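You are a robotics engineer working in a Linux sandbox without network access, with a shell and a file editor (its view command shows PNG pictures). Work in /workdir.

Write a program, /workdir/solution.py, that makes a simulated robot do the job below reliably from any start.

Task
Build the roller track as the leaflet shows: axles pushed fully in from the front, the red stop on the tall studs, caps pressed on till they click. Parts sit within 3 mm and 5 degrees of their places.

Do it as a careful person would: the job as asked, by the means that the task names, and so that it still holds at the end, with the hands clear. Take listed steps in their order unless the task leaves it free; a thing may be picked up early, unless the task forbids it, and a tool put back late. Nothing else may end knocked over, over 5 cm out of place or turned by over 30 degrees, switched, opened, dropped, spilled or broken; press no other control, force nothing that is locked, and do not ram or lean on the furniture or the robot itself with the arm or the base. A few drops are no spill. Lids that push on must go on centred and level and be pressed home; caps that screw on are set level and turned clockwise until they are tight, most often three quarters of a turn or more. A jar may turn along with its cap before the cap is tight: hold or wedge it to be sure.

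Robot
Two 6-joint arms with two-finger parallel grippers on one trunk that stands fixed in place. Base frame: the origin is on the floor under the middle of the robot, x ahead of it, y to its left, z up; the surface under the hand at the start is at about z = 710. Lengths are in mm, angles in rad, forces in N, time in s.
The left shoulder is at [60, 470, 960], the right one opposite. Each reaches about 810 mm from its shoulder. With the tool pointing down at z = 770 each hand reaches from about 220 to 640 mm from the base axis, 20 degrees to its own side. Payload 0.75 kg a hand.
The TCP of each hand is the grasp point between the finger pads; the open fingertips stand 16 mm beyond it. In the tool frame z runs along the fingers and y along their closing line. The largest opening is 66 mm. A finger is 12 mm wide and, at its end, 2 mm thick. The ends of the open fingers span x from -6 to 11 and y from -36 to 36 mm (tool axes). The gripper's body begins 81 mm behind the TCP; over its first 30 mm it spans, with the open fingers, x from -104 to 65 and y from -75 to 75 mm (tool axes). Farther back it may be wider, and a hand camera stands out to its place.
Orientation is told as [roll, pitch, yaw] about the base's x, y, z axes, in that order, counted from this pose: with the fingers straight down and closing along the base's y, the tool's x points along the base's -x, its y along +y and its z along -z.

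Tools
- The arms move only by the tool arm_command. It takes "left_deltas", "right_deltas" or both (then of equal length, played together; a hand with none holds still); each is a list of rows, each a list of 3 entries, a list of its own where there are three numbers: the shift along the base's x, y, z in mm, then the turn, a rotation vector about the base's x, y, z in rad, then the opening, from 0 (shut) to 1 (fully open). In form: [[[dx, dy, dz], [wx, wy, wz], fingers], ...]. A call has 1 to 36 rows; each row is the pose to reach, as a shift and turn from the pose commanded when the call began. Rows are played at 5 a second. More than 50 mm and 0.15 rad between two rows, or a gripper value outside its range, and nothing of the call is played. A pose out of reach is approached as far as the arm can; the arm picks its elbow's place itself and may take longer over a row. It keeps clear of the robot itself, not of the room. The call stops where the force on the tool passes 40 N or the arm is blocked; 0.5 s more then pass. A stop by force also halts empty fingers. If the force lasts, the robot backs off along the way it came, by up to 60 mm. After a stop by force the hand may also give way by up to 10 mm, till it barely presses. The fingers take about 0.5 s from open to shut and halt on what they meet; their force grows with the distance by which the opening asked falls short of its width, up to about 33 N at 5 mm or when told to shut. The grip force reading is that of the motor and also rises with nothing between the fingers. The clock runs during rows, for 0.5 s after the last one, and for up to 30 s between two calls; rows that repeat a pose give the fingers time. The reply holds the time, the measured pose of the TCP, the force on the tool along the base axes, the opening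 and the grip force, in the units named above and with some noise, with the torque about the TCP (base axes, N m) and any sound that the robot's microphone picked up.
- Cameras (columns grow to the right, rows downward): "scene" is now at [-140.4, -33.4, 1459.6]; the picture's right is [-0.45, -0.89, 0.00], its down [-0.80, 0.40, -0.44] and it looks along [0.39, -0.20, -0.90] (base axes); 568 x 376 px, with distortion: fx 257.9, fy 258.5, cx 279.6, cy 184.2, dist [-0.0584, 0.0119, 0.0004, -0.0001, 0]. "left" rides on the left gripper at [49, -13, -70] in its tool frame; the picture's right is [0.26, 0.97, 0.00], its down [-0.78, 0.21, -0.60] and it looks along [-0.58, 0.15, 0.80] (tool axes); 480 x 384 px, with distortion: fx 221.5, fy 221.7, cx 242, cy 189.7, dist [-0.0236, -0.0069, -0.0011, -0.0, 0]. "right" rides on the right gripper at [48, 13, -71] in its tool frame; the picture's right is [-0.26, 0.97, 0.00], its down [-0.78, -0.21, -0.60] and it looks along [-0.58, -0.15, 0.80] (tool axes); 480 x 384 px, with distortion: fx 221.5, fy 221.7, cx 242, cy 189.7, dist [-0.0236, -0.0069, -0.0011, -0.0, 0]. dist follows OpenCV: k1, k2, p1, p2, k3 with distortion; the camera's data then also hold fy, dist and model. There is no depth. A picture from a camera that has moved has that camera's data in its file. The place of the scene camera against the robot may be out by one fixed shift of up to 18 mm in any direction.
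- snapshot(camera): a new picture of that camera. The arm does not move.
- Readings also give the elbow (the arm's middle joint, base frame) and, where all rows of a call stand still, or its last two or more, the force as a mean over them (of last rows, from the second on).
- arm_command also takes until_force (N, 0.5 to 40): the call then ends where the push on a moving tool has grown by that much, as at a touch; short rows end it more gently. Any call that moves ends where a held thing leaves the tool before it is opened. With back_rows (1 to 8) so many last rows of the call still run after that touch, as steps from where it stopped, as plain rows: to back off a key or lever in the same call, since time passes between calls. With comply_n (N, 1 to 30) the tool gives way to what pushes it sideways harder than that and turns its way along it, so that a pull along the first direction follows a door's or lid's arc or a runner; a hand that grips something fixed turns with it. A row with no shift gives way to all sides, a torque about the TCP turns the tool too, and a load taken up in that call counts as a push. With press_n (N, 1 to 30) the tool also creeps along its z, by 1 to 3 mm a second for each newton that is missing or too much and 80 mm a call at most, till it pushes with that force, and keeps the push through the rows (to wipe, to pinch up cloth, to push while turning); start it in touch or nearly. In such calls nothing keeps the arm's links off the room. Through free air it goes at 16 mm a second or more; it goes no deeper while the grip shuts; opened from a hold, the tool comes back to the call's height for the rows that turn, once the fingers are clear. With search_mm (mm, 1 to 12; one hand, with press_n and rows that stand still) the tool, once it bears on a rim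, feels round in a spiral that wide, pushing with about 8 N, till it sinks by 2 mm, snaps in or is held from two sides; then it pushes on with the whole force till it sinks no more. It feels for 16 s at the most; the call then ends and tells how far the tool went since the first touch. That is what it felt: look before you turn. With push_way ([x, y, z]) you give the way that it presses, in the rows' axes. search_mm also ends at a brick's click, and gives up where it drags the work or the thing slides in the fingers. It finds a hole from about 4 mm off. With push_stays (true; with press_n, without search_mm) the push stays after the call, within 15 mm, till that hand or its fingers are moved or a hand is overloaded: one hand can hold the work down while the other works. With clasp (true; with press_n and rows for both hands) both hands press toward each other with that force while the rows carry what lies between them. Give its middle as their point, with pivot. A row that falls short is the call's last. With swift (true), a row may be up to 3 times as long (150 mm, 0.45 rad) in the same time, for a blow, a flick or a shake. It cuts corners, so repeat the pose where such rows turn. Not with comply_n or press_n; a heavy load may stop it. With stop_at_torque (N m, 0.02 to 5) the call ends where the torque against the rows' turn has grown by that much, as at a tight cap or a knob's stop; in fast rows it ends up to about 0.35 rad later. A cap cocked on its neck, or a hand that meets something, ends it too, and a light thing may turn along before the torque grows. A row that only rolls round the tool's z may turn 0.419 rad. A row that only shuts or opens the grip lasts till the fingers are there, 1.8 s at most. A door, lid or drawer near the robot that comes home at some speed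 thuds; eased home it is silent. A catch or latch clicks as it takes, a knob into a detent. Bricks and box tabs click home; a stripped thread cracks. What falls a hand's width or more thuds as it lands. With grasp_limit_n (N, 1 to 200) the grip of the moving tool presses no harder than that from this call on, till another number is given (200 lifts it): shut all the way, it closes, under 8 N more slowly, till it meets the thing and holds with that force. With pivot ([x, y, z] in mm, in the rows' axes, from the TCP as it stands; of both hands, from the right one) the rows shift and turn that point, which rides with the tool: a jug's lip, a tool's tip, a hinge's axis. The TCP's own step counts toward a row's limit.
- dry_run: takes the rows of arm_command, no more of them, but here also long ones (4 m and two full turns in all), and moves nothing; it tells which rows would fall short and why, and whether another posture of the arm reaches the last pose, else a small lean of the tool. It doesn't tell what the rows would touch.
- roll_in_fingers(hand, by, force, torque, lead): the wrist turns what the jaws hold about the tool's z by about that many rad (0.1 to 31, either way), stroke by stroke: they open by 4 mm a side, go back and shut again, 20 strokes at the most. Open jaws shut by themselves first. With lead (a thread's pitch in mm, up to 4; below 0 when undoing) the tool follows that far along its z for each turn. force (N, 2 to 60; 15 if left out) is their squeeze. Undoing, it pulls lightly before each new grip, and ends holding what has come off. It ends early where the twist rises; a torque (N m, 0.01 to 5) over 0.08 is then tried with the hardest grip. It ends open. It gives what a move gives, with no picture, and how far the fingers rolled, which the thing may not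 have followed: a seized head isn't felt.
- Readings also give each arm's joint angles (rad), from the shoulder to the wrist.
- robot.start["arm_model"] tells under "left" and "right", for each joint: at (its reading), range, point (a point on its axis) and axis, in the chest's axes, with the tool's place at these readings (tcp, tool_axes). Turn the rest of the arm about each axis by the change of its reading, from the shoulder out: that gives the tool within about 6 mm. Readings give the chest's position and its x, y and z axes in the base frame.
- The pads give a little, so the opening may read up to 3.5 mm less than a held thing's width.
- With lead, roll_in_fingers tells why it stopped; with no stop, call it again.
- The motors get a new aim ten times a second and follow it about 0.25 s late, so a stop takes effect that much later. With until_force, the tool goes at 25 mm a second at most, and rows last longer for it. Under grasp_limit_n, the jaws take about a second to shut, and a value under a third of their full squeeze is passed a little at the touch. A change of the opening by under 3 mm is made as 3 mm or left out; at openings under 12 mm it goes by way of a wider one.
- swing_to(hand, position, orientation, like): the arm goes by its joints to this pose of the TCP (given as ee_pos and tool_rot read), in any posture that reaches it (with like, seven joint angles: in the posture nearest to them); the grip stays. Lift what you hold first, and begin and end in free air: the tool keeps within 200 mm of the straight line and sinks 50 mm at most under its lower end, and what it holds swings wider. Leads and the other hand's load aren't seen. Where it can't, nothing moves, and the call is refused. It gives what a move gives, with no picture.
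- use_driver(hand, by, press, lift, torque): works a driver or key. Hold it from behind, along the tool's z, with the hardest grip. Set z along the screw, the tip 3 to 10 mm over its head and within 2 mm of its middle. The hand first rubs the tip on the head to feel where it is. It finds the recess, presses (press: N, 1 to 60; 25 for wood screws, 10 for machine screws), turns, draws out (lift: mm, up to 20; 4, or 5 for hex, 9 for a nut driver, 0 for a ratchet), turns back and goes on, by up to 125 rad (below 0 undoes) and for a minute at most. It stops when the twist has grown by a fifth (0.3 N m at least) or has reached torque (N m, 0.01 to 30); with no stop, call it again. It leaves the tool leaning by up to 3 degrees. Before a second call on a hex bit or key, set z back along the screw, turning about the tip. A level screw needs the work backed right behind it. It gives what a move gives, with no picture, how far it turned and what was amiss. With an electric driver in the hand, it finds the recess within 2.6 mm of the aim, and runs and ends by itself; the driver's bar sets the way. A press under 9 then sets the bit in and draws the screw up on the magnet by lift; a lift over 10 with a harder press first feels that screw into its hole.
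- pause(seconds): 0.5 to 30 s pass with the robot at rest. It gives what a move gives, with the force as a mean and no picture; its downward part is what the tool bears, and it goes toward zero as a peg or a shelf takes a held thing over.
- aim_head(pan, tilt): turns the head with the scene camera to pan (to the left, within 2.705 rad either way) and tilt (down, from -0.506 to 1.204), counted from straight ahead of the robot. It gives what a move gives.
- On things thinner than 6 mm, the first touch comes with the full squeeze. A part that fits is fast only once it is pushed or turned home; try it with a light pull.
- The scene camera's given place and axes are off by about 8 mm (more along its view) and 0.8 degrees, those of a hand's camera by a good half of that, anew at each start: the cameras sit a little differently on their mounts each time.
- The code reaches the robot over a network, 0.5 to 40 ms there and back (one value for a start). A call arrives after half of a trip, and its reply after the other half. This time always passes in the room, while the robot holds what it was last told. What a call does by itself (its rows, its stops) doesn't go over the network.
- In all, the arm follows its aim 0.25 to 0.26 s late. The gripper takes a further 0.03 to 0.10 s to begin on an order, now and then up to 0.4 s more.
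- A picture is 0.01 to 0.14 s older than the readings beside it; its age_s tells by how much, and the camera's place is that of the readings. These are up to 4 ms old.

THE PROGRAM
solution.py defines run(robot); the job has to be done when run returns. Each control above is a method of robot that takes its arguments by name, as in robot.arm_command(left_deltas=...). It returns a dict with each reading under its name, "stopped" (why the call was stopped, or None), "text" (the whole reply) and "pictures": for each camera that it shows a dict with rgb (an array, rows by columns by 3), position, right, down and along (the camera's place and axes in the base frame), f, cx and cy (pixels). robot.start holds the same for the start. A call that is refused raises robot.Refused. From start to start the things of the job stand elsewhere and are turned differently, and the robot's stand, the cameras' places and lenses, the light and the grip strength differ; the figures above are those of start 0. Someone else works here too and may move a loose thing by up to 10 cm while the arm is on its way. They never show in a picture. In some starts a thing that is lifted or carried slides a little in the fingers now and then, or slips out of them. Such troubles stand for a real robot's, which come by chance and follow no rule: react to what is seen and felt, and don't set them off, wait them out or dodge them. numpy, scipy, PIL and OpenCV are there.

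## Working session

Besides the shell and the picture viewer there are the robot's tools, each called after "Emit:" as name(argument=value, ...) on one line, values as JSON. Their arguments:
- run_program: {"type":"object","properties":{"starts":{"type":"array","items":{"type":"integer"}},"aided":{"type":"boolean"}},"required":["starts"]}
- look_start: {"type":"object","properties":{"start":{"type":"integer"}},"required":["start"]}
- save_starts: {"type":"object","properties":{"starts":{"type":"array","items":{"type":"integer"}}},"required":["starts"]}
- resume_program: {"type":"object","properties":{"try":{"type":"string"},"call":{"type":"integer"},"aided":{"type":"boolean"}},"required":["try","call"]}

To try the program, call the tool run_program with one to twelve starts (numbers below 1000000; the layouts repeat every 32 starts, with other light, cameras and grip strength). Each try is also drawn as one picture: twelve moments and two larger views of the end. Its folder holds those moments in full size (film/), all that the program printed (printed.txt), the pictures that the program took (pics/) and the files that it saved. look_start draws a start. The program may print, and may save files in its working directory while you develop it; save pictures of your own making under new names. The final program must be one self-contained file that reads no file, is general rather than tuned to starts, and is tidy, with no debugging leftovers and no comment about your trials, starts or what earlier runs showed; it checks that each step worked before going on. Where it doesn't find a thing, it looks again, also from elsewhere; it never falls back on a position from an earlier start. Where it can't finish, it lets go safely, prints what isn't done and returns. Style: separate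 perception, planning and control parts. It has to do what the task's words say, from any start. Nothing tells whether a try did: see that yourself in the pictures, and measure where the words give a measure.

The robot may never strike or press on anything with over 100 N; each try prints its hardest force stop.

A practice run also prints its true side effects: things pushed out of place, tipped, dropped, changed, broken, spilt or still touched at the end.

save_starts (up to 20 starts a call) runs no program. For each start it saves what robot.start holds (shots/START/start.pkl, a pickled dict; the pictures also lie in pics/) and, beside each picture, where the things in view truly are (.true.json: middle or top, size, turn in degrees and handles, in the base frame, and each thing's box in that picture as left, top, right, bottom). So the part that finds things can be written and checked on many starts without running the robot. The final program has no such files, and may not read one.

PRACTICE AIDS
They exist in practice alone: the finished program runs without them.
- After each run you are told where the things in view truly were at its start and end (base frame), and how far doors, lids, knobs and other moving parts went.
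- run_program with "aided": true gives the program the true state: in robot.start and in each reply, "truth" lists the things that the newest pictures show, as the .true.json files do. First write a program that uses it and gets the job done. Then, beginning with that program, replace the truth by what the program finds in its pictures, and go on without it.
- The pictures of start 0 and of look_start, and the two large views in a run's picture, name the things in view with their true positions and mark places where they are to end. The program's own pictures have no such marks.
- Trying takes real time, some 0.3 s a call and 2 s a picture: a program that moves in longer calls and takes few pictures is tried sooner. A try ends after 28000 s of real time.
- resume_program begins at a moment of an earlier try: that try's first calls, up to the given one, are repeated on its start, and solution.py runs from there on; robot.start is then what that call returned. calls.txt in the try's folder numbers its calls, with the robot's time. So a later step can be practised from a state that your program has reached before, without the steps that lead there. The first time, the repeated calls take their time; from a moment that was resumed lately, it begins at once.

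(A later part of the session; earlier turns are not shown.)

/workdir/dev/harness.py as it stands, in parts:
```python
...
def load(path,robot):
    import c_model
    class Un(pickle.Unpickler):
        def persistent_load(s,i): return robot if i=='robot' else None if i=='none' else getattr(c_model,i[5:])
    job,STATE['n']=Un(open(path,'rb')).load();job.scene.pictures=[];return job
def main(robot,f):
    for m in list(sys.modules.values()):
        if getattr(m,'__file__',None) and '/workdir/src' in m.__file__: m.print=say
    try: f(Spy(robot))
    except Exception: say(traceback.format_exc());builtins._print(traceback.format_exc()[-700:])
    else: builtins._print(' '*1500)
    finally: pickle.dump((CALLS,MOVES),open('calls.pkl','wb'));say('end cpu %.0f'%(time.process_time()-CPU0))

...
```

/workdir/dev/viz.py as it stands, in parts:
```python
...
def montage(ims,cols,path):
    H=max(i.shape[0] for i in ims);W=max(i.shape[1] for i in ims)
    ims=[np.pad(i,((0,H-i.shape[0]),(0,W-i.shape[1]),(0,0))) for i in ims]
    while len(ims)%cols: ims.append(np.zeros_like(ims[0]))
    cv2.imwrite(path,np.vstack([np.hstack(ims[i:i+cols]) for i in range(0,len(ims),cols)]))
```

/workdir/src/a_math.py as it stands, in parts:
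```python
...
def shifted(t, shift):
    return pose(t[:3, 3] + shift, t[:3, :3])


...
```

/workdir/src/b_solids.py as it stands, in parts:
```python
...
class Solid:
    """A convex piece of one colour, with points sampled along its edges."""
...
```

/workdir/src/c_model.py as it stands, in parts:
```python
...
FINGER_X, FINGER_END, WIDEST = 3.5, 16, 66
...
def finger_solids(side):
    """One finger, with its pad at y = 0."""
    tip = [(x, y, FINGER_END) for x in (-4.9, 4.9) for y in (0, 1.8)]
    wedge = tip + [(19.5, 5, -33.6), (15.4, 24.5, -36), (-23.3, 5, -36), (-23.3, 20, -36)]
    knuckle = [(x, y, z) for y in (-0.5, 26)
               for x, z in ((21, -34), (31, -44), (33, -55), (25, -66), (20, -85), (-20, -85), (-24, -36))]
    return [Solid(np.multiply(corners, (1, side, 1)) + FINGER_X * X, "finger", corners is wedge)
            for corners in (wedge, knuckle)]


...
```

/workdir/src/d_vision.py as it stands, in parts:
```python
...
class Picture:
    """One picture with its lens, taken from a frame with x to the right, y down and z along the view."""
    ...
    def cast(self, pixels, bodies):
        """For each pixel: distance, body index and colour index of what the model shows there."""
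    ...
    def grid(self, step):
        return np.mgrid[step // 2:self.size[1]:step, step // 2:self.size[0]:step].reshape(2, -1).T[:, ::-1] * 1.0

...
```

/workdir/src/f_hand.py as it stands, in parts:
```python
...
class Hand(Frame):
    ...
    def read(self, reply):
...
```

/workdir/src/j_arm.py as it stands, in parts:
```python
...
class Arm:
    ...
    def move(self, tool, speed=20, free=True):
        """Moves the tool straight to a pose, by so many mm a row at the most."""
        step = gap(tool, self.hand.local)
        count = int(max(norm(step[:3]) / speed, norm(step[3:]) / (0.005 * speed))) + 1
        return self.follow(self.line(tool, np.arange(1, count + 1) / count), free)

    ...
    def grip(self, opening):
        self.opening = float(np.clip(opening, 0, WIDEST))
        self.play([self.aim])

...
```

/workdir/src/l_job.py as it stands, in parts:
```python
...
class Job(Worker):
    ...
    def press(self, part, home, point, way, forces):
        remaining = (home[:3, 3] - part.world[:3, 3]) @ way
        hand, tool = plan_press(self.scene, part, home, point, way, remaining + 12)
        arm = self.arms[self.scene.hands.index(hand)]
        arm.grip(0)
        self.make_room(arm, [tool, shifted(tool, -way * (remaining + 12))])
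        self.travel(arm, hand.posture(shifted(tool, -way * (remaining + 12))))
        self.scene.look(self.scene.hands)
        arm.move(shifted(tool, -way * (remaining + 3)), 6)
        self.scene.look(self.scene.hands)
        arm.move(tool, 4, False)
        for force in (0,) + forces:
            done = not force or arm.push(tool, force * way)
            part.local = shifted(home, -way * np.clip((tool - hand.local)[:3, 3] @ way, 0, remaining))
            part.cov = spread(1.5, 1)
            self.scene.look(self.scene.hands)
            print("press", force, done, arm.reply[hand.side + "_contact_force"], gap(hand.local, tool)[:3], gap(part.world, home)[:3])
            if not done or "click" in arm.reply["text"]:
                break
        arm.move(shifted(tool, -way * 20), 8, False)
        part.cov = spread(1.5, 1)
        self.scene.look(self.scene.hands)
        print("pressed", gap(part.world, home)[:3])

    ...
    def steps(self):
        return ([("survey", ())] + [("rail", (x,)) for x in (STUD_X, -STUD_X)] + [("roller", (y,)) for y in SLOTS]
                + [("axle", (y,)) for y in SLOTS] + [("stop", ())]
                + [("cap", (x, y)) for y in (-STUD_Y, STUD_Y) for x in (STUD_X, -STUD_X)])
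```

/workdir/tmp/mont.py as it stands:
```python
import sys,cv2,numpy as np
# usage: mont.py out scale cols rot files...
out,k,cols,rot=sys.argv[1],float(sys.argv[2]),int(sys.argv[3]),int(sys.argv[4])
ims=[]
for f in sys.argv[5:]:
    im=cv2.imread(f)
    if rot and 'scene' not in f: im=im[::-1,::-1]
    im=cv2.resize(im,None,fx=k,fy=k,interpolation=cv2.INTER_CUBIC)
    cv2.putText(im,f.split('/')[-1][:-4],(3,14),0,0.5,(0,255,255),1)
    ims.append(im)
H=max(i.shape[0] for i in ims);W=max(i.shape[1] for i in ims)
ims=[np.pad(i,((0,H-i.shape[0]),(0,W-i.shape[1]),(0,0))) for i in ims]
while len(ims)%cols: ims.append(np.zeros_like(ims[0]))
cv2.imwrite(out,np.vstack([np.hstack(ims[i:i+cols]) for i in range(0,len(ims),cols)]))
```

Emit:
resume_program(try="runs/013_start12", call=489, aided=true)

```text
start 12: the program ran to its end; ended at 571 s after 123 calls; force stops 0; side effects: none; picture: runs/015_start12/film.png
truly, at the start (base frame, mm): blue side rail middle [308.0, -155.0, 743.0], turned -90.0 degrees; blue side rail middle [356.0, -155.0, 743.0], turned -90.0 degrees; orange roller middle [339.0, 161.0, 737.0], turned -90.0 degrees; headed axle middle [354.0, -370.0, 734.0], turned -90.0 degrees; orange roller middle [339.0, 103.0, 737.0], turned -90.0 degrees; headed axle middle [354.0, -420.0, 734.0], turned -90.0 degrees; orange roller middle [339.0, 45.0, 737.0], turned -90.0 degrees; headed axle middle [354.0, -470.0, 734.0], turned -90.0 degrees; orange roller middle [451.0, 161.0, 737.0], turned -90.0 degrees; headed axle middle [506.0, -370.0, 734.0], turned -90.0 degrees; orange roller middle [451.0, 103.0, 737.0], turned -90.0 degrees; headed axle middle [506.0, -420.0, 734.0], turned -90.0 degrees; orange roller middle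 [451.0, 45.0, 737.0], turned -90.0 degrees; headed axle middle [506.0, -470.0, 734.0], turned -90.0 degrees; red end stop middle [571.0, -155.0, 733.0], turned -90.0 degrees; yellow stud cap middle [549.0, 165.0, 730.0], turned -90.0 degrees
truly, at the end (base frame, mm): blue side rail middle [517.0, -155.0, 755.0], turned 90.0 degrees; blue side rail middle [421.0, -154.0, 755.0], turned -90.0 degrees; orange roller middle [469.0, -175.0, 763.0], turned -90.0 degrees; headed axle middle [354.0, -369.0, 734.0], turned -90.0 degrees; orange roller middle [470.0, -218.0, 763.0], turned -90.0 degrees; headed axle middle [354.0, -419.0, 734.0], turned -90.0 degrees; orange roller middle [470.0, -260.0, 763.0], turned -90.0 degrees; headed axle middle [465.0, -260.0, 764.0], turned -90.0 degrees; orange roller middle [469.0, -135.0, 763.0], turned -90.0 degrees; headed axle middle [506.0, -369.0, 734.0], turned -90.0 degrees; orange roller middle [469.0, -91.0, 762.0], turned -90.0 degrees; headed axle middle [465.0, -218.0, 764.0], turned -90.0 degrees; orange roller middle [469.0, -51.0, 763.0], turned -90.0 degrees; headed axle middle [506.0, -469.0, 734.0], turned -90.0 degrees; red end stop middle [572.0, -155.0, 733.0], turned -90.0 degrees; roller track board middle [426.0, -155.0, 722.0], turned -90.0 degrees
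```

```bash
cd /workdir; cut -c1-210 runs/015_start12/log.txt | grep -v ' look .*kit [0-9/.]* r [^a]*$'
```

```text
 489  458.9 resumed /workdir/runs/013_start12/ck/0489.pkl
 489  458.9 direct 0.8083738418557092 right
 490  465.1   move r 22 miss [ 0.1  0.1 -0.9 -0.2 -0.1 -0.1] q [ 3.3  2.7  1.6 -6.4 -6.3 10.2] F [1.3, -0.2, 3.9] w 66.0
 492  466.2   move r 2 miss [ 0.3  1.2  0.5 -0.2  0.1 -0.2] q [ 7.7 -0.8 -2.8 -8.3  5.9 18. ] F [0.8, 0.8, 2.5] w 66.0
 494  467.5   move r 3 miss [-1.1 -0.8  0.9 -0.1 -0.  -0. ] q [-2.4 -5.6  4.7 -4.   0.3  2. ] F [1.5, 1.4, 3.2] w 31.9
 496  468.5   move r 2 miss [ 0.1 -0.6  0.2 -0.1  0.2  0.2] q [-1.7  0.1 -2.7 -3.3  6.1 -1.8] F [-3.3, -1.2, 2.5] w 31.9
 499  470.7   move r 3 miss [-2.2 -0.7 -0.9 -0.2  0.6  0.1] q [  0.4   3.2   1.  -10.6   5.5   7.7] F [3.8, 1.1, -4.8] w 14.6
 500  474.7   move r 16 miss [-0.1 -1.8  0.5  0.1 -0.  -0.2] q [-3.8 -4.9  6.4 -0.1 -2.8  0.2] F [-2.9, -2.5, 2.6] w 14.6
 502  484.2   move l 34 miss [ 0.7 -0.6  0.1  0.2  0.2 -0. ] q [ -0.1  10.  -21.8  -8.4  11.8  13.9] F [-7.4, 5.5, 2.1] w 66.0
 504  484.2 look 0.33s kit 977/0.60 l [ 1.1  1.2 -0.5  0.4 -0.4  0.2] r [-0.6 -1.7 -1.2 -0.3  0.5  0.4] axle [-0.5 -0.2 -0.7 -0.1  0.  -0.1] 78/0.65
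 505  485.3   move r 1 miss [ 0.2 -1.1 -0.3  0.2 -0.  -0.1] q [-3.8 -1.7  4.1  1.  -4.9 -1.4] F [-2.9, -3.9, 0.8] w 14.6
 507  485.3 look 0.23s kit 976/0.65 l [-0.1  0.1 -0.3  0.   0.  -0. ] r [-0.5  0.  -0.1 -0.1  0.2 -0. ] axle [ 0.3  0.  -0.2 -0.   0.4  0. ] 81/0.60
 507  485.3 keys 112 [-112.6   -1.4   -0.9 -112.6   -1.1   -0.3]
 508  486.3   move r 1 miss [-1.1 -0.8  0.2 -0.2  0.4 -0.3] q [-1.1  0.7 -1.5  6.4  8.6 -3.2] F [-4.7, -3.9, 0.2] w 14.6
 510  486.3 look 0.23s kit 997/0.68 l [-0.9 -0.5 -0.1  0.   0.  -0.1] r [ 0.3  0.3 -0.4  0.   0.1 -0.1] axle [ 0.2  0.  -0.5 -0.  -0.1 -0. ] 80/0.62
 510  486.3 keys 108 [-109.1   -1.1   -0.5 -109.1   -0.7   -0. ]
 511  491.1   move r 20 miss [-1.2 -1.1 -1.  -0.   0.4  0.1] q [-2.1  1.5  2.8  5.6 -0.5 -8. ] F [-3.6, -3.1, 0.6] w 14.6
 513  491.1 look 0.25s kit 1011/0.67 l [ 0.2 -0.2  0.6 -0.1 -0.1  0. ] r [ 0.7 -0.4  0.1 -0.1 -0.1 -0.2] axle [ 0.1  0.  -0.3 -0.  -0.1 -0.1] 72/0.74
 513  491.1 keys 98.5 [-99.   -1.5  -0.9 -99.   -1.4  -0.7]
 514  492.1   move r 1 miss [-2.  -1.2 -1.3 -0.1  0.1  0.2] q [ 1.8 -0.3  7.9 -1.  -5.7 -0.4] F [-3.9, -4.2, 0.4] w 14.6
 516  492.1 look 0.24s kit 1024/0.68 l [ 0.1  0.  -0.1 -0.  -0.   0. ] r [ 0.1 -0.2 -0.3 -0.  -0.1 -0.2] axle [ 0.1  0.1 -0.2 -0.  -0.1 -0.1] 70/0.70
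 516  492.1 keys 93 [-95.   -1.   -1.2 -95.   -1.2  -1.3]
 517  496.9   move r 20 miss [-0.4 -1.  -2.1 -0.   0.2  0.2] q [-2.   4.5  2.4  0.8 -5.4 -5. ] F [-4.9, -5.1, 0.9] w 14.6
 519  496.9 look 0.23s kit 914/0.63 l [-0.1  0.1 -0.2  0.   0.  -0. ] r [ 0.5  0.3 -0.1  0.  -0.1  0.1] axle [ 0.   0.  -0.7 -0.  -0.6 -0. ] 61/0.67
 519  496.9 keys 83.5 [-83.5   0.5  -0.8 -83.5  -0.   -1.3]
 520  499.2   move r 8 miss [-2.6 -0.2  0.   0.3  0.2  0.4] q [ 1.2 -6.  10.9  5.4 -6.4 -8.3] F [-5.3, -3.8, 2.7] w 14.6
 522  499.2 look 0.23s kit 1014/0.58 l [ 0.   0.1 -0.2  0.   0.  -0. ] r [-0.8  0.   0.4 -0.   0.1 -0.1] axle [ 0.5  0.  -0.2 -0.1  0.2 -0. ] 32/0.19
 522  499.2 keys 12 [-16.3   0.9   0.7 -16.3   0.6   1.2]
 523  504.1   move r 20 miss [-1.6  0.4  1.6 -0.   0.3 -0.1] q [ 1.7 -3.7  0.2  5.5  8.1 -1.6] F [-7.1, -3.7, 6.3] w 14.6
 525  504.1 look 0.21s kit 1096/0.53 l [ 0.1 -0.2  0.6 -0.1 -0.  -0. ] r [-0.1  0.3  0.1  0.1 -0.   0. ] axle [-0.  -0.  -0.3 -0.1  0.5 -0.1] 39/0.05
 525  504.1 keys 2.5 [-4.2  0.7  0.9 -4.2  0.8  1.7]
 526  505.0   move r 1 miss [-0.2  1.1  2.1 -0.2 -0.  -0.1] q [ 3.6 -2.3 -4.4 -1.1  9.7  4.3] F [0.5, 1.5, 16.2] w 14.6
 528  505.0 look 0.21s kit 1053/0.51 l [-0.   0.1  0.   0.   0.  -0. ] r [-0.1 -0.3 -0.   0.   0.  -0. ] axle [ 0.  -0.  -0.2 -0.   0.4 -0.1] 35/0.06
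 528  505.0 keys 3 [-3.2  0.5  1.9 -3.2  0.7  2.3]
 529  506.0   move r 1 miss [-2.5  0.1  2.1 -0.1  0.3 -0.2] q [ 2.3 -6.3  3.   5.8  9.6  0.7] F [-5.4, -0.8, 17.6] w 14.6
 531  506.0 look 0.22s kit 1039/0.52 l [-0.1 -0.1 -0.1  0.   0.   0. ] r [ 0.1  0.5  0.2 -0.  -0.   0.1] axle [ 0.1 -0.  -0.2 -0.1  0.4 -0.1] 36/0.06
 531  506.0 keys 0.5 [-3.   0.2  1.4 -3.   0.4  2.2]
 533  509.3   move r 4 miss [-0.8  1.6 -0.2  0.  -0.   0.2] q [ 4.4  0.7 -0.5 -0.2 -0.6  1.6] F [-1.0, -0.9, -3.5] w 22.6
 535  509.3 look 0.22s kit 1296/0.61 l [ 0.2 -0.1  0.6 -0.2 -0.   0.1] r [ 0.   0.3 -0.   0.  -0.  -0.1]
 535  509.3 placed axle [-1.7  1.3  0.9 -1.7  1.2  0.6]
 537  513.0   move r 9 miss [ 0.8 -0.2  1.8  0.   0.1  0. ] q [ -2.9  -3.9  -3.1  11.    6.6 -14.6] F [0.2, 0.5, 1.7] w 0.0
 539  513.0 look 0.22s kit 1022/0.60 l [-0.1  0.1 -0.4  0.  -0.1 -0. ] r [-0.2  0.   0.8  0.1 -0.  -0.1]
 540  514.2   move r 2 miss [-0.6  1.2 -1.4 -0.   0.3 -0. ] q [ 2.6  5.4 -4.4  7.1  3.2 -3.4] F [-3.6, -3.3, 1.7] w 0.0
 542  514.2 look 0.23s kit 1030/0.60 l [ 0.   0.  -0.1  0.   0.   0. ] r [-0.2  0.1 -0.5 -0.1  0.  -0. ]
 543  515.8   move r 4 miss [-2.2  1.6 -1.6 -0.   0.4 -0. ] q [ 5.5  4.4 -1.9  9.1  4.1 -2.1] F [-8.3, -3.7, 2.4] w 0.0
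 545  515.8 look 0.23s kit 1060/0.56 l [-0.1  0.  -0.1  0.   0.  -0. ] r [-0.5 -0.4 -0.6 -0.1  0.1 -0. ]
 545  515.8 press 0 True [-8.3, -3.7, 2.4] [-2.6  1.2 -2.3] [-2.2  0.2 -0.5]
 548  517.2 look 0.24s kit 1032/0.55 l [-0.2  0.1  0.1  0.   0.  -0. ] r [ 0.4  0.1  0.7  0.1 -0.1  0. ]
 548  517.2 press 5 True [-10.8, -2.0, -1.7] [-2.4  1.2 -2.3] [-2.8 -0.8  2.4]
 551  518.6 look 0.23s kit 1059/0.56 l [ 0.1 -0.2  1.1 -0.1 -0.1  0. ] r [-0.3 -0.3 -0.7 -0.1  0.1  0. ]
 551  518.6 press 10 True [-12.6, -1.1, -4.6] [-2.2  1.5 -2.2] [-1.9 -0.   0.1]
 552  520.0   move r 3 miss [ 0.7  0.8  1.5 -0.   0.  -0.1] q [ 0.6 -2.1 -4.8  5.9  7.1 -4.5] F [4.0, 2.8, -3.4] w 0.0
 554  520.0 look 0.23s kit 1037/0.59 l [ 0.2  0.  -0.2  0.  -0.  -0. ] r [ 0.5  0.4 -0.   0.1  0.  -0.1]
 554  520.0 pressed [-4.2  0.8  0.5]
 554  520.0 direct 0.11759789315848934 right
 556  525.9   move r 14 miss [-0.1  0.5 -0.1  0.3  0.1  0.2] q [-1.1  0.4 -0.5  6.7  0.9 -9.5] F [-3.8, -0.2, 1.4] w 65.7
 558  527.0   move r 2 miss [ 0.1  1.7  0.6  0.1 -0.1 -0.1] q [ 3.5 -1.7  0.2  1.8 -0.3  3.7] F [-2.5, -0.4, 1.0] w 65.7
 560  528.3   move r 3 miss [ 3.1  1.2  0.4  0.2 -0.9  0. ] q [  1.2  -0.8  -0.5   2.7 -14.1  -1.4] F [-0.8, -0.3, 1.5] w 31.9
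 562  529.3   move r 2 miss [ 0.6 -0.3 -0.3  0.  -0.2 -0.1] q [-0.7  0.7  0.1 -0.4 -3.6  1.2] F [-1.4, 0.0, 2.5] w 31.9
 565  531.4   move r 3 miss [-0.9 -0.6  0.6  0.2  0.1 -0. ] q [-2.7 -3.2  3.3  4.4  0.7 -5.2] F [5.2, 1.6, -3.6] w 14.6
 566  536.2   move r 20 miss [-2.9 -3.6 -0.3 -0.1  0.1  0.2] q [-0.4 -7.7 16.5 -0.8 -6.6 -2.9] F [-2.7, -2.9, 0.9] w 14.6
 568  536.2 look 0.36s kit 915/0.58 l [ 0.1  0.  -0.9  0.   0.1 -0. ] r [ 0.2 -0.6 -2.  -0.4  0.2  0.3] axle [ 0.  -0.2 -1.1 -0.   0.4 -0.2] 92/0.57
 569  538.6   move r 2 miss [-2.1 -1.7 -1.4 -0.2  0.1  0.2] q [ 1.6  0.2  7.7 -1.7 -4.  -1. ] F [-2.6, -2.6, 1.1] w 14.6
 571  538.6 look 0.27s kit 916/0.61 l [-0.  -0.  -0.1  0.  -0.  -0. ] r [-1.8 -0.5 -0.2 -0.2  0.3  0. ] axle [-0.1 -0.   0.1 -0.  -0.   0. ] 94/0.60
 571  538.6 keys 112 [-115.9   -1.9   -2.2 -115.9   -2.1   -1.9]
 572  539.8   move r 2 miss [-1.2 -0.2 -1.3 -0.3  0.2  0.2] q [ 2.5  4.5 -1.3 -1.2  3.4  0.4] F [-2.8, -2.6, -0.2] w 14.6
 574  539.8 look 0.23s kit 900/0.66 l [-0.   0.  -0.1  0.  -0.   0. ] r [ 0.9 -0.2 -0.1 -0.   0.  -0.2] axle [ 0.2 -0.  -0.4 -0.  -0.1  0. ] 88/0.60
 574  539.8 keys 108 [-108.3   -0.6   -1.2 -108.3   -0.5   -1.1]
 575  544.6   move r 20 miss [ 0.7  0.2 -0.8 -0.2  0.1 -0.3] q [-0.2  5.2 -5.5 -2.3  4.   6.3] F [-4.4, -4.3, 1.1] w 14.6
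 577  544.6 look 0.23s kit 878/0.67 l [-0.  -0.  -0.3  0.   0.   0. ] r [-0.3 -0.2 -0.9  0.1 -0.1 -0.2] axle [ 0.1  0.  -0.2  0.   0.2 -0.1] 80/0.66
 577  544.6 keys 98.5 [-98.1  -0.6  -1.4 -98.1  -0.2  -1.3]
 578  545.6   move r 1 miss [ 0.3 -0.5 -0.9 -0.1  0.2 -0.2] q [-1.8  3.9 -2.5  1.   2.5  1.7] F [-3.7, -4.1, 0.3] w 14.6
 580  545.6 look 0.24s kit 867/0.68 l [-0.  -0.1 -0.1 -0.   0.   0. ] r [ 0.3 -0.2 -0.3 -0.1 -0.2  0. ] axle [ 0.2  0.1 -0.3  0.1  0.1 -0.1] 77/0.70
 580  545.6 keys 93 [-92.6  -0.8  -0.8 -92.6  -0.7  -0.8]
 581  550.4   move r 20 miss [ 0.9 -1.4 -0.4 -0.1  0.2 -0.1] q [-5.1  2.  -1.7  2.   3.2 -5.8] F [-3.9, -2.6, -0.7] w 14.6
 583  550.4 look 0.21s kit 830/0.66 l [ 0.2 -0.1  0.9 -0.1 -0.   0. ] r [ 0.8  0.1 -0.3 -0.1 -0.1  0. ] axle [ 0.   0.  -0.   0.   0.1 -0.1] 69/0.71
 583  550.4 keys 83.5 [-81.7  -0.9  -0.5 -81.7  -1.1  -0.3]
 584  552.6   move r 7 miss [-2.3 -0.4 -0.2 -0.1  0.2 -0.2] q [ 2.1 -2.5  5.9  1.1  0.3  4. ] F [-5.8, -3.3, 1.8] w 14.6
 586  552.6 look 0.22s kit 799/0.47 l [-0.1  0.1  0.   0.   0.   0. ] r [-0.4  0.1  0.  -0.2  0.1  0.1] axle [ 0.1  0.   0.4 -0.1 -0.7  0.1] 37/0.22
 586  552.6 keys 12 [-15.1   0.1   1.1 -15.1   0.2   0.7]
 587  557.3   move r 20 miss [ 0.7 -0.5 -0.1 -0.2 -0.1  0. ] q [ 0.1  1.5 -2.5 -5.9  2.1  3.5] F [-6.9, -5.2, 4.7] w 14.6
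 589  557.3 look 0.31s kit 840/0.46 l [-0.1  0.1 -0.2  0.   0.  -0. ] r [-0.2  0.5  0.3  0.1  0.1 -0.1] axle [-0.5  0.  -0.2  0.   0.5 -0. ] 29/0.14
 589  557.3 keys 2.5 [-1.4 -0.   0.1 -1.4  0.1  0.6]
 591  560.6   move r 3 miss [ 1.9 -0.2 -0.6 -0.2 -0.3  0.4] q [-0.7  3.6 -4.1 -6.5 -1.7 -3.5] F [-1.5, -0.8, -4.2] w 22.6
 593  560.6 look 0.31s kit 1070/0.56 l [ 0.  -0.  -0.2  0.  -0.  -0. ] r [-0.   0.3 -1.  -0.  -0.  -0.1]
 593  560.6 placed axle [-0.6  0.4 -1.5 -0.6  0.5 -1.1]
 595  563.9   move r 6 miss [-1.5  0.5 -1.  -0.3  0.  -0.1] q [ 5.8  2.5  0.1 -8.3  3.6 14.4] F [1.0, 1.5, 1.9] w 0.0
 597  563.9 look 0.31s kit 965/0.58 l [-0.1  0.  -0.1  0.  -0.  -0. ] r [ 0.7  0.   1.2  0.  -0.  -0.1]
 598  565.1   move r 2 miss [-1.3  1.7 -0.2 -0.1 -0.2  0. ] q [ 7.3  0.6  0.7 -9.9 -0.4 15.1] F [-4.1, -2.4, 1.1] w 0.0
 600  565.1 look 0.32s kit 972/0.54 l [-0.   0.  -0.1 -0.   0.  -0. ] r [-0.5 -0.3 -0.6 -0.   0.1 -0.1]
 601  566.8   move r 4 miss [-2.   0.7 -0.5 -0.3  0.2 -0.1] q [ 6.6  1.2 -0.9 -4.3  7.9 11. ] F [-7.4, -4.5, 3.5] w 0.0
 603  566.8 look 0.32s kit 1032/0.51 l [-0.   0.1 -0.1  0.  -0.  -0. ] r [ 0.1  0.3 -0.  -0.   0.   0. ]
 603  566.8 press 0 True [-7.4, -4.5, 3.5] [-1.9  1.1 -0.6] [-2.   0.1 -0.2]
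 606  568.3 look 0.30s kit 1018/0.51 l [-0.1 -0.  -0.   0.  -0.  -0. ] r [-0.   0.1  0.1 -0.  -0.  -0. ]
 606  568.3 press 5 True [-8.7, -1.9, -2.7] [-1.7  1.4 -0.6] [-1.7  0.1 -0.2]
 609  569.8 look 0.32s kit 1049/0.52 l [-0.1  0.  -0.   0.  -0.  -0. ] r [-0.4 -0.3 -0.5 -0.1  0.1  0. ]
 609  569.8 press 10 True [-13.2, -0.6, -2.3] [-1.4  3.4 -0.1] [ 0.6  0.3 -0.4]
 610  571.2   move r 3 miss [ 1.3  0.1  0.4  0.1  0.1 -0.1] q [-2.8  1.4 -5.1  6.3  3.4 -6.3] F [4.2, 3.3, -2.9] w 0.0
 612  571.2 look 0.27s kit 995/0.57 l [ 0.1 -0.  -0.2  0.   0.   0. ] r [ 1.   0.2  0.6  0.1  0.  -0.1]
 612  571.2 pressed [ 0.7  0.5 -0.7]
 612  571.2 end cpu 16
```

```bash
cd /workdir; python tmp/mont.py tmp/m.png 0.8 1 0 runs/015_start12/fit/0510.jpg runs/015_start12/fit/0528.jpg runs/015_start12/fit/0554.jpg
```

```text
(no output)
```

View /workdir/tmp/m.png

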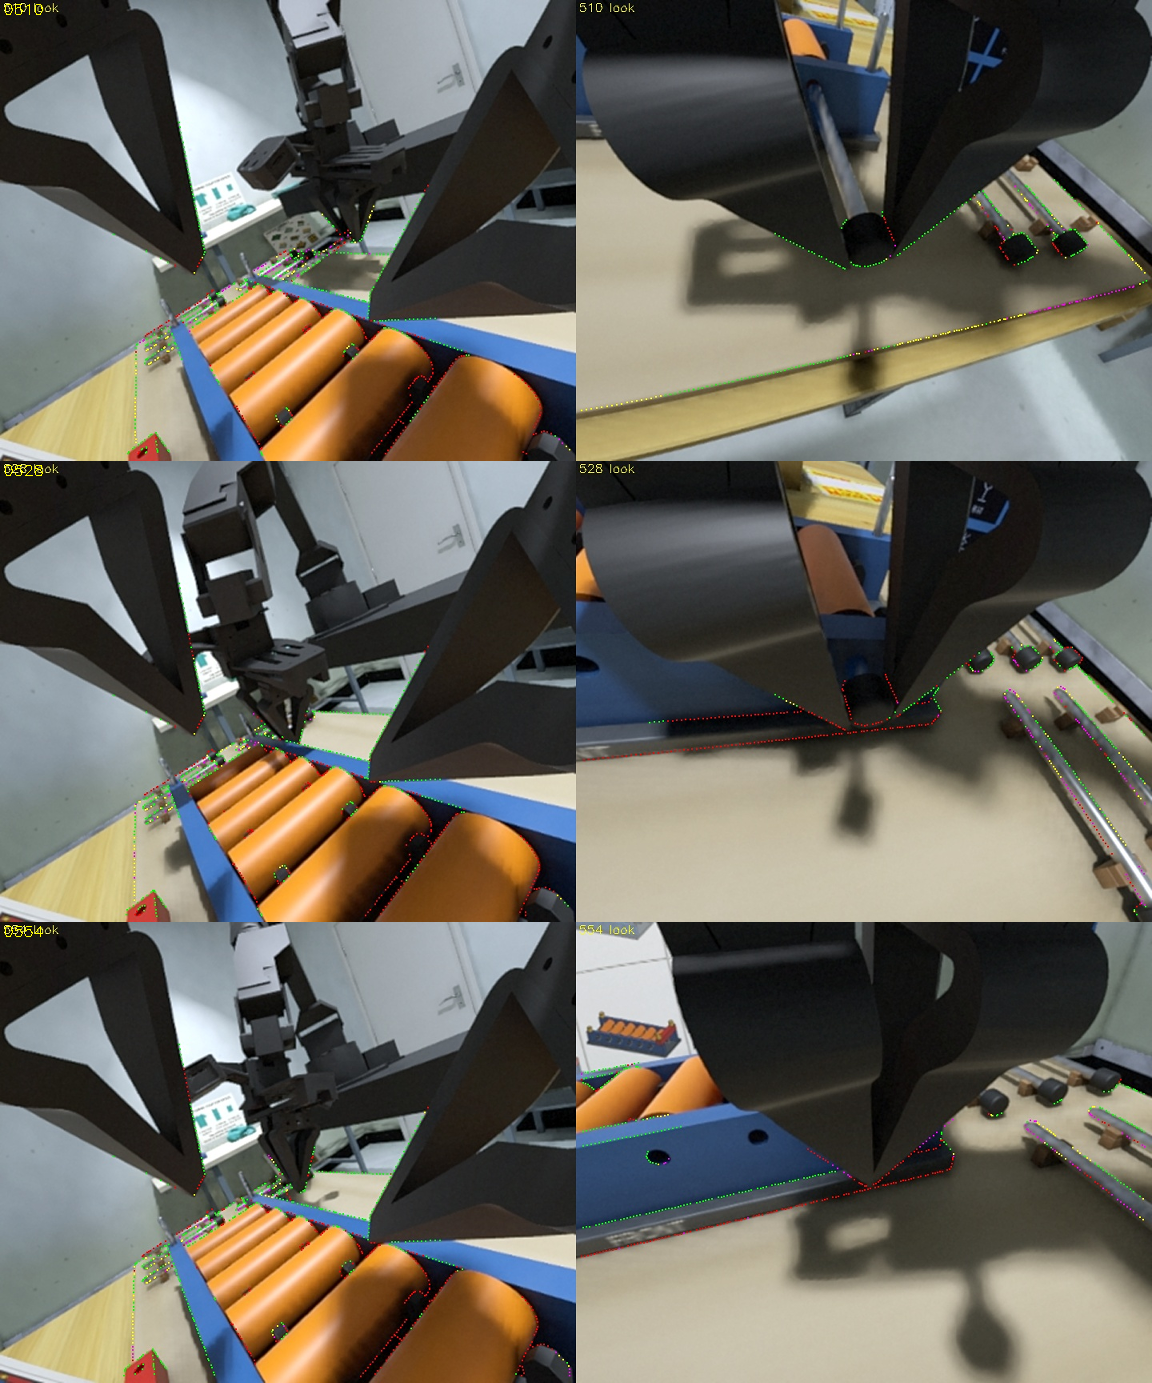

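```bash
cd /workdir; cat > tmp/t_fing.py <<'E'
import sys;sys.path[:0]=['/workdir/src','/workdir/dev']
import os;os.chdir('/workdir/tmp')
from harness import *
from l_job import *
import glob
w=load('/workdir/runs/013_start12/ck/0489.pkl',None)
calls=pickle.load(open('/workdir/runs/015_start12/calls.pkl','rb'))[0]
fs=sorted(glob.glob('/workdir/runs/015_start12/pics/*_right.png'))
print(len(fs),[f[-13:-10] for f in fs])
h=w.scene.hands[1]
ims=[]
for k,o in [(0,66),(2,31.9),(6,14.6),(13,14.6),(14,22.6),(20,0)]:
    rgb=cv2.imread(fs[k])[:,:,::-1]
    for f,s in zip(h.fingers,(-1,1)): f.solids=finger_solids(s)
    h.set(h.q,o)
    p=Picture(dict(h.lens,rgb=rgb),h.camera)
    d,ow,c=p.cast(p.grid(1),h.fingers)
    m=(ow>=0).reshape(384,480).astype('u1')
    im=(255*(rgb[:,:,::-1]/255.)**0.5).astype('u1').copy()
    im[cv2.morphologyEx(m,cv2.MORPH_GRADIENT,np.ones((2,2)))>0]=(0,255,0)
    ims.append(im[::-1,::-1][:260])
viz.montage([cv2.resize(i,None,fx=1.4,fy=1.4) for i in ims],2,'m.png')
print(h.camera.local)
E
python tmp/t_fing.py
```

```text
(no output)
```

View /workdir/tmp/m.png

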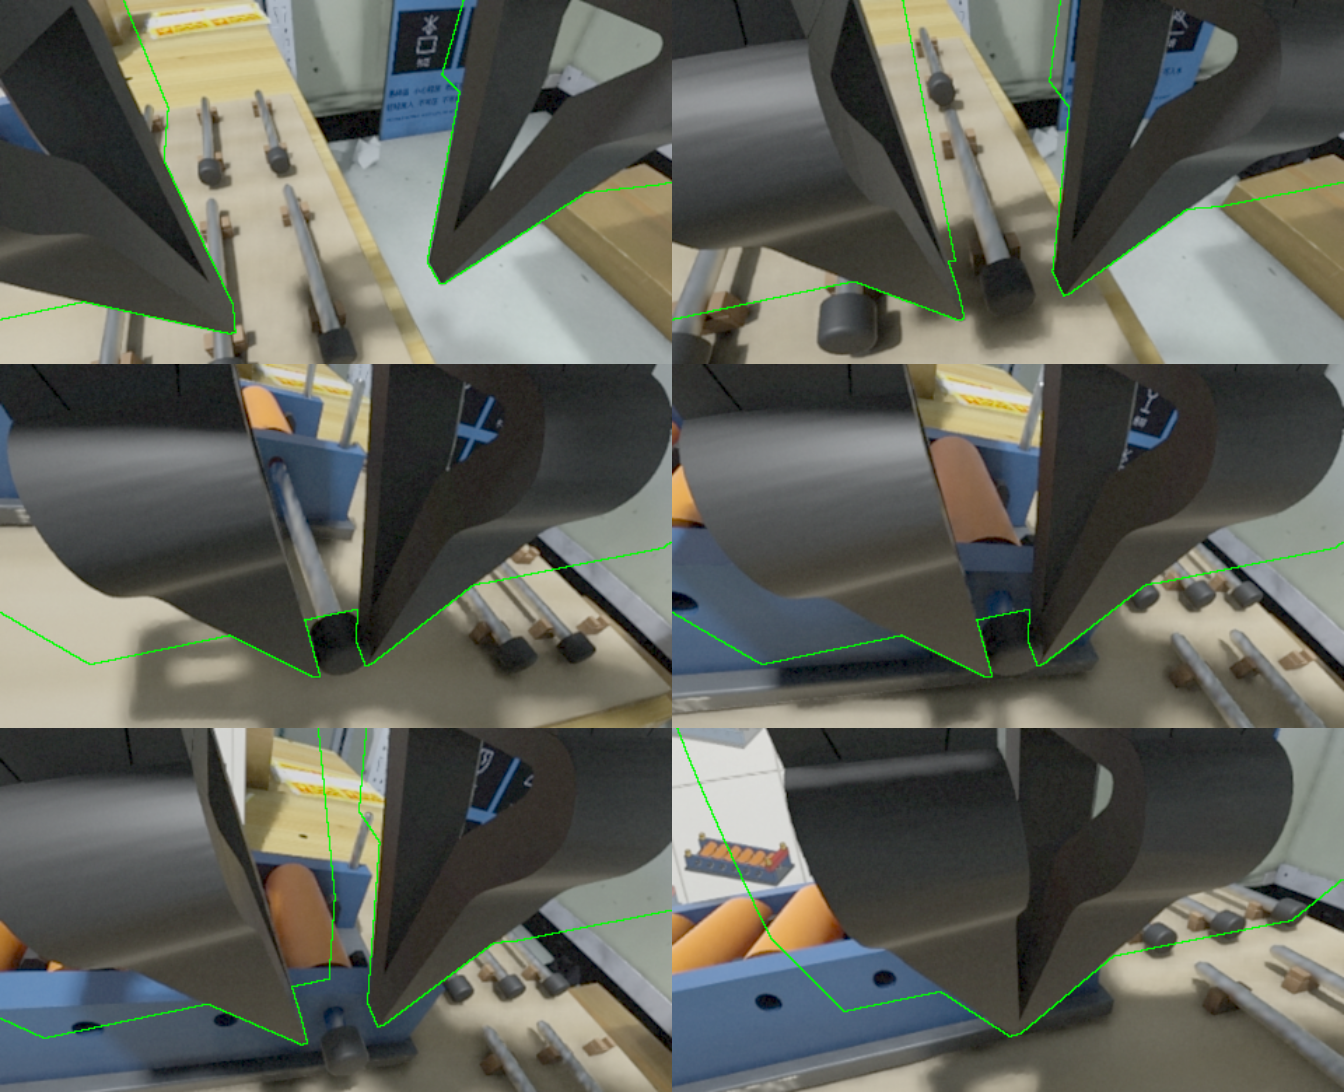

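```bash
cd /workdir; cat > tmp/t_fing2.py <<'E'
import sys;sys.path[:0]=['/workdir/src','/workdir/dev']
import os;os.chdir('/workdir/tmp')
from harness import *
from l_job import *
import glob
w=load('/workdir/runs/013_start12/ck/0489.pkl',None)
h=w.scene.hands[1]
# hand-read silhouette points (1.4x rotated crop coords) per opening: (finger sign index, x, y)
P={0:[(786,770),(790,810),(806,860),(840,905),(880,930),(1000,735),(1014,775),(1026,840),(1030,890),(1288,735),(1293,780),(1280,840),(1240,890),(1180,922),(1130,945)],
   14.6:[(20,395),(8,440),(18,500),(50,555),(100,593),(150,597),(238,368),(262,460),(290,560),(364,375),(363,470),(362,560),(660,385),(670,440),(645,505),(590,545),(520,565)],
   22.6:[(0,845),(20,905),(65,950),(140,958),(208,735),(238,805),(258,880),(388,735),(382,820),(378,900),(668,850),(620,885),(540,910)],
   31.9:[(680,236),(760,245),(815,262),(855,5),(880,85),(912,170),(1078,10),(1070,100),(1340,150),(1280,172),(1220,188)],
   66:[(5,290),(60,296),(92,5),(140,120),(468,10),(456,100),(668,158),(620,178)]}
org={0:(672,728),14.6:(0,364),22.6:(0,728),31.9:(672,0),66:(0,0)}
pic=Picture(h.lens,h.camera)
def solids(p):
    def f(side):
        prof=list(zip(p[2:8],(-30,-37,-45,-55,-66,-85)))+[(-20,-85),(-24,-36)]
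        k=[(x,p[0],z) for x,z in prof]+[(x,y,z) for (x,z),y in zip(prof,[p[8],p[9],p[1],p[1],p[1],p[1],p[1],20])]
        return [finger_solids(side)[0],Solid(np.multiply(k,(1,side,1))+FINGER_X*X,'finger',False)]
    return f
def mask(p,o,step=2):
    f=solids(p)
    for fi,s in zip(h.fingers,(-1,1)): fi.solids=f(s)
    h.set(h.q,o)
    return (pic.cast(pic.grid(step),h.fingers)[1]>=0).reshape(384//step,480//step).astype('u1')[::-1,::-1]
def res(p):
    r=[]
    for o,pts in P.items():
        m=mask(p,o);m=np.ascontiguousarray(m);d=cv2.distanceTransform(1-m,cv2.DIST_L2,3)-cv2.distanceTransform(m,cv2.DIST_L2,3)
        q=(np.array(pts)-org[o])/1.4/2
        r+=list(cv2.remap(d,q[None,:,0].astype('f4'),q[None,:,1].astype('f4'),cv2.INTER_LINEAR,None,cv2.BORDER_REPLICATE)[0]*2)
    return np.array(r)
p=np.array([5,24,17,22,29,31,25,20,20,24.]);rng=np.random.default_rng(0)
cost=lambda p:(np.log1p((res(p)+2)**2/9)).sum()
best=cost(p)
for i in range(900):
    c=p+rng.normal(size=10)*(rng.random(10)<0.35)*(1.5 if i<400 else .5);v=cost(c)
    if v<best: best,p=v,c
print(p,best,res(p))
fs=sorted(glob.glob('/workdir/runs/015_start12/pics/*_right.png'));ims=[]
for k,o in [(0,66),(2,31.9),(6,14.6),(13,14.6),(14,22.6),(20,0)]:
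    im=(255*(cv2.imread(fs[k])[::-1,::-1]/255.)**0.5).astype('u1').copy();m=np.ascontiguousarray(mask(p,o,1))
    im[cv2.morphologyEx(m,cv2.MORPH_GRADIENT,np.ones((2,2)))>0]=(0,255,0);ims.append(im[:260])
viz.montage([cv2.resize(i,None,fx=1.4,fy=1.4) for i in ims],2,'m.png')
E
time python tmp/t_fing2.py
```

```text
real	1m59.296s
user	1m44.046s
sys	0m12.687s
```

View /workdir/tmp/m.png

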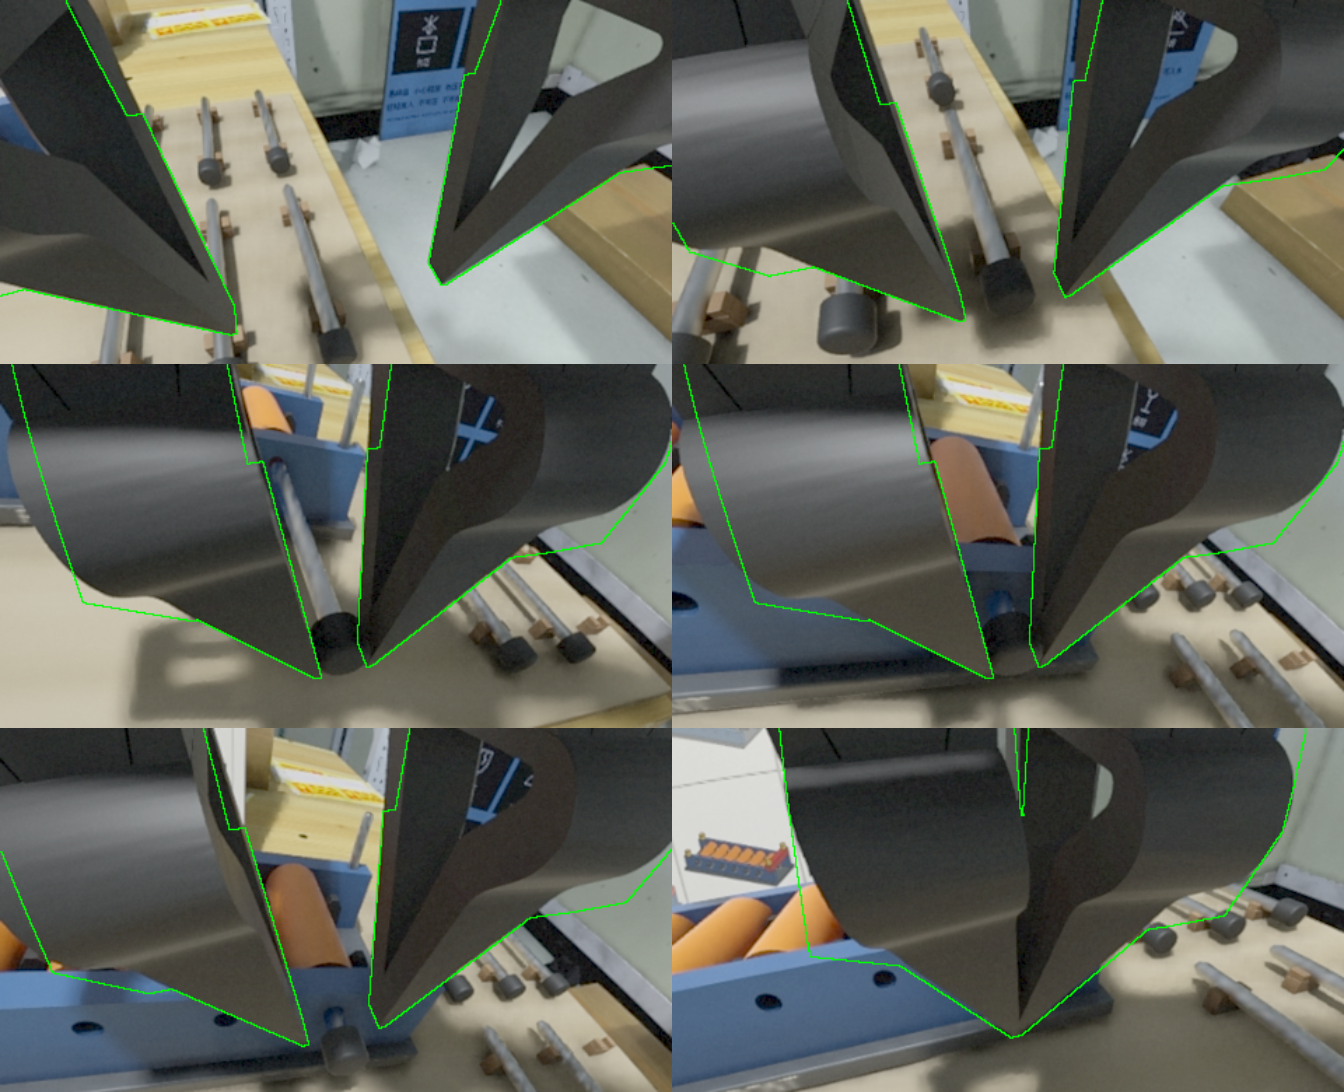

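```bash
cd /workdir; cat tmp/log.txt
```

```text
 489    0.0 [ 8.4 16.6 13.4 14.  28.9 29.1 22.3 15.7 13.3 34.3] 108.88392 [ -3.3  -2.2  -9.2 -26.7 -22.6 -10.5  -3.5 -24.9 -60.2 -11.3  -0.3   4.1   0.8  -0.8   2.6  -2.2  15.7  21.5  11.6  -8.1 -11.    8.1   1.8   0.2  17.2   2.6  -2.4 -43.8  -3.5   9.4   0.6   7.2  -4.2   1.6 -15.8 -22.6
   2.9  11.5  -1.3  14.1   0.2  -2.3  -0.9 -10.5  -3.8  -0.4 -19.3  -3.6   5.5   4.9  -4.3  15.1   1.3  -0.9  -3.    2.2  -2.7   0.8  16.4  -3.7  19.2   2.2  -4.9   4.8]
```

```bash
cd /workdir; python - <<'E'
s=open('tmp/t_fing2.py').read()
a=s.index('p=np.array([5,24');b=s.index('print(p,best')
s=s[:a]+'''cost=lambda p:(np.log1p((res(p)+2)**2/25)).sum()
def mk(yi,yo,x1,x2,x3): return np.array([yi,yo,15,x1,x2,x3,x3-6,16,19,yo])
p=np.array([6,22,19,27,29.]);best=cost(mk(*p))
for it in range(3):
  for k in range(5):
    for d in (1.5/(1+it),-1.5/(1+it)):
      while True:
        c=p.copy();c[k]+=d;v=cost(mk(*c))
        if v<best: best,p=v,c
        else: break
p=mk(*p)
'''+s[b:]
open('tmp/t_fing2.py','w').write(s)
E
python tmp/t_fing2.py; cat tmp/log.txt
```

```text
 489    0.0 [ 8.2 21.  15.  19.  27.  27.5 21.5 16.  19.  21. ] 88.15728 [ 24.3  30.5  30.6  19.   -1.7  -9.3  -1.3 -21.1 -56.4 -26.7 -15.   -4.4  -5.9   2.8   2.6  -2.2  19.6  31.7  28.1  16.7 -10.3   7.    1.8   0.2  17.2   2.6  -2.4 -57.2 -16.9   6.5   7.6   7.2 -15.7   1.6   1.5 -20.7
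   2.4  10.8  -1.3  12.7   0.2  -2.3  -3.1  -6.1  -3.9   2.3 -16.2  -3.6   4.5   4.4  -4.3  14.6   1.3  -0.9   0.2   1.1  -2.4   0.8  15.5  -3.7  19.2   2.2  -3.    3. ]
```

View /workdir/tmp/m.png

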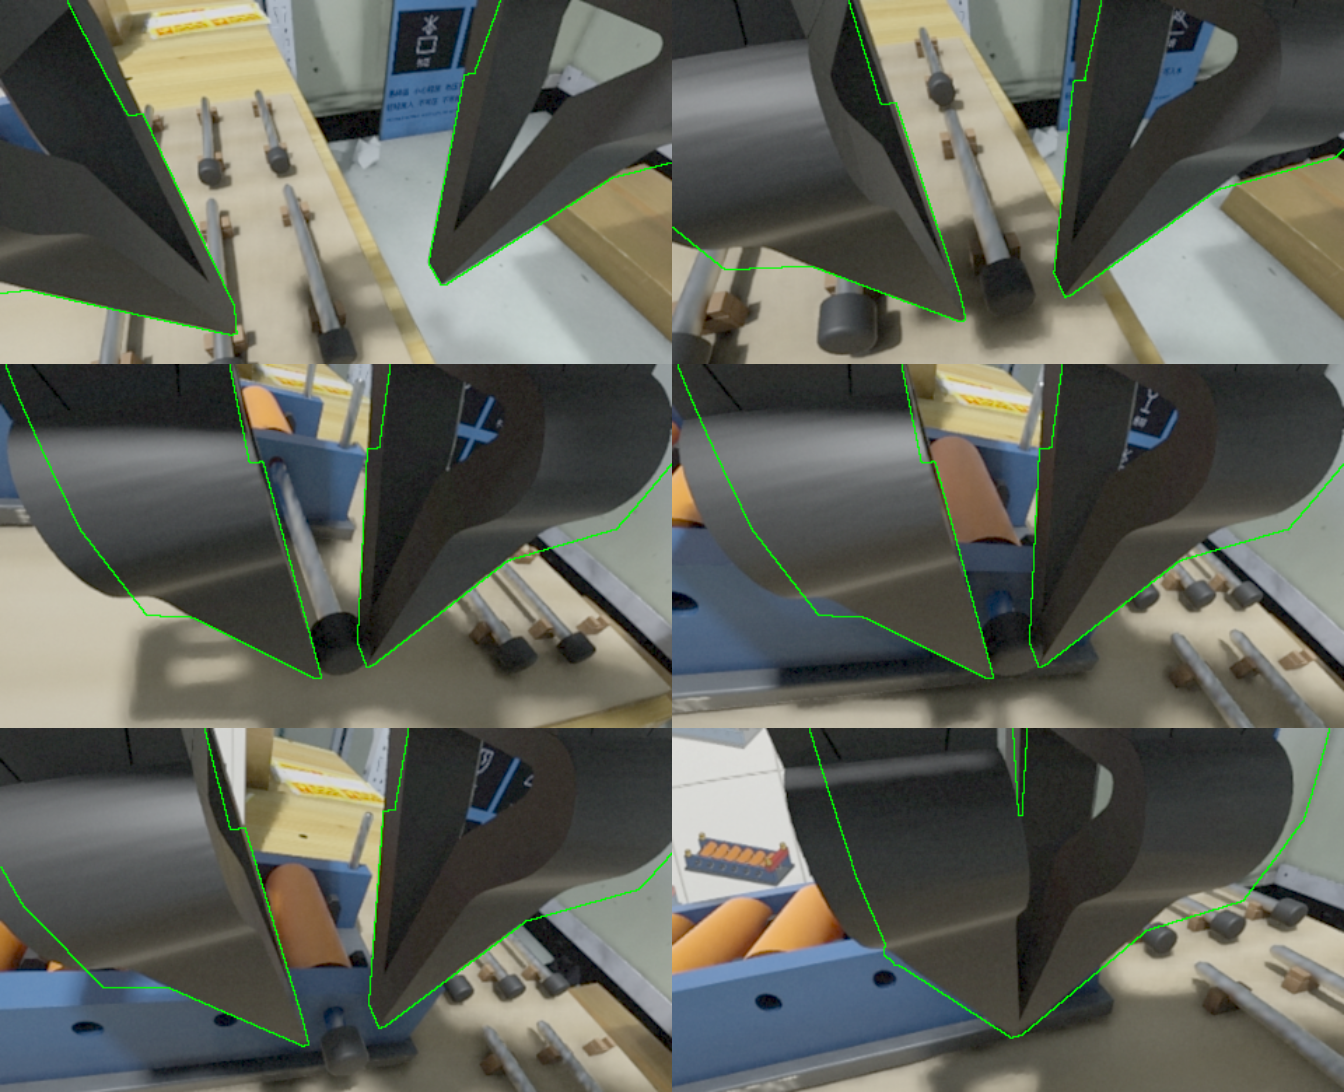

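```bash
cd /workdir; cat > tmp/ed.py <<'E'
def sub(f,a,b,n=1):
    f='/workdir/src/'+f if '/' not in f else f
    s=open(f).read();assert a in s,(f,a);open(f,'w').write(s.replace(a,b,n))
def between(f,a,b,new):
    f='/workdir/src/'+f if '/' not in f else f
    s=open(f).read();i=s.index(a);j=s.index(b,i) if b else len(s);open(f,'w').write(s[:i]+new+s[j:])
E
PYTHONPATH=tmp python - <<'E'
from ed import *
sub('c_model.py','''for y in (-0.5, 26)
               for x, z in ((21, -34), (31, -44), (33, -55), (25, -66), (20, -85), (-20, -85), (-24, -36))]''','''for y in (7, 23.5)
               for x, z in ((17, -34), (27, -45), (28, -55), (22, -66), (16, -85), (-20, -85), (-24, -36))]''')
sub('l_job.py','''        arm.move(shifted(tool, -way * 20), 8, False)
        part.cov''','''        arm.move(shifted(tool, -way * 22), 8, False)
        arm.grip(WIDEST)
        part.cov''')
sub('/workdir/dev/harness.py','job.scene.pictures=[];return job','''job.scene.pictures=[]
    for p in job.scene.parts: p.solids=p.kind.solids
    for h in job.scene.hands:
        for f,s in zip(h.fingers,(-1,1)): f.solids=finger_solids(s)
    return job''')
E
cat > solution.py <<'E'
import sys;sys.path[:0]=['/workdir/src','/workdir/dev']
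from harness import *
from l_job import *
def run(robot): main(robot,lambda r:steps(r,Job,first=range(15,20)))
E
```

```text
(no output)
```

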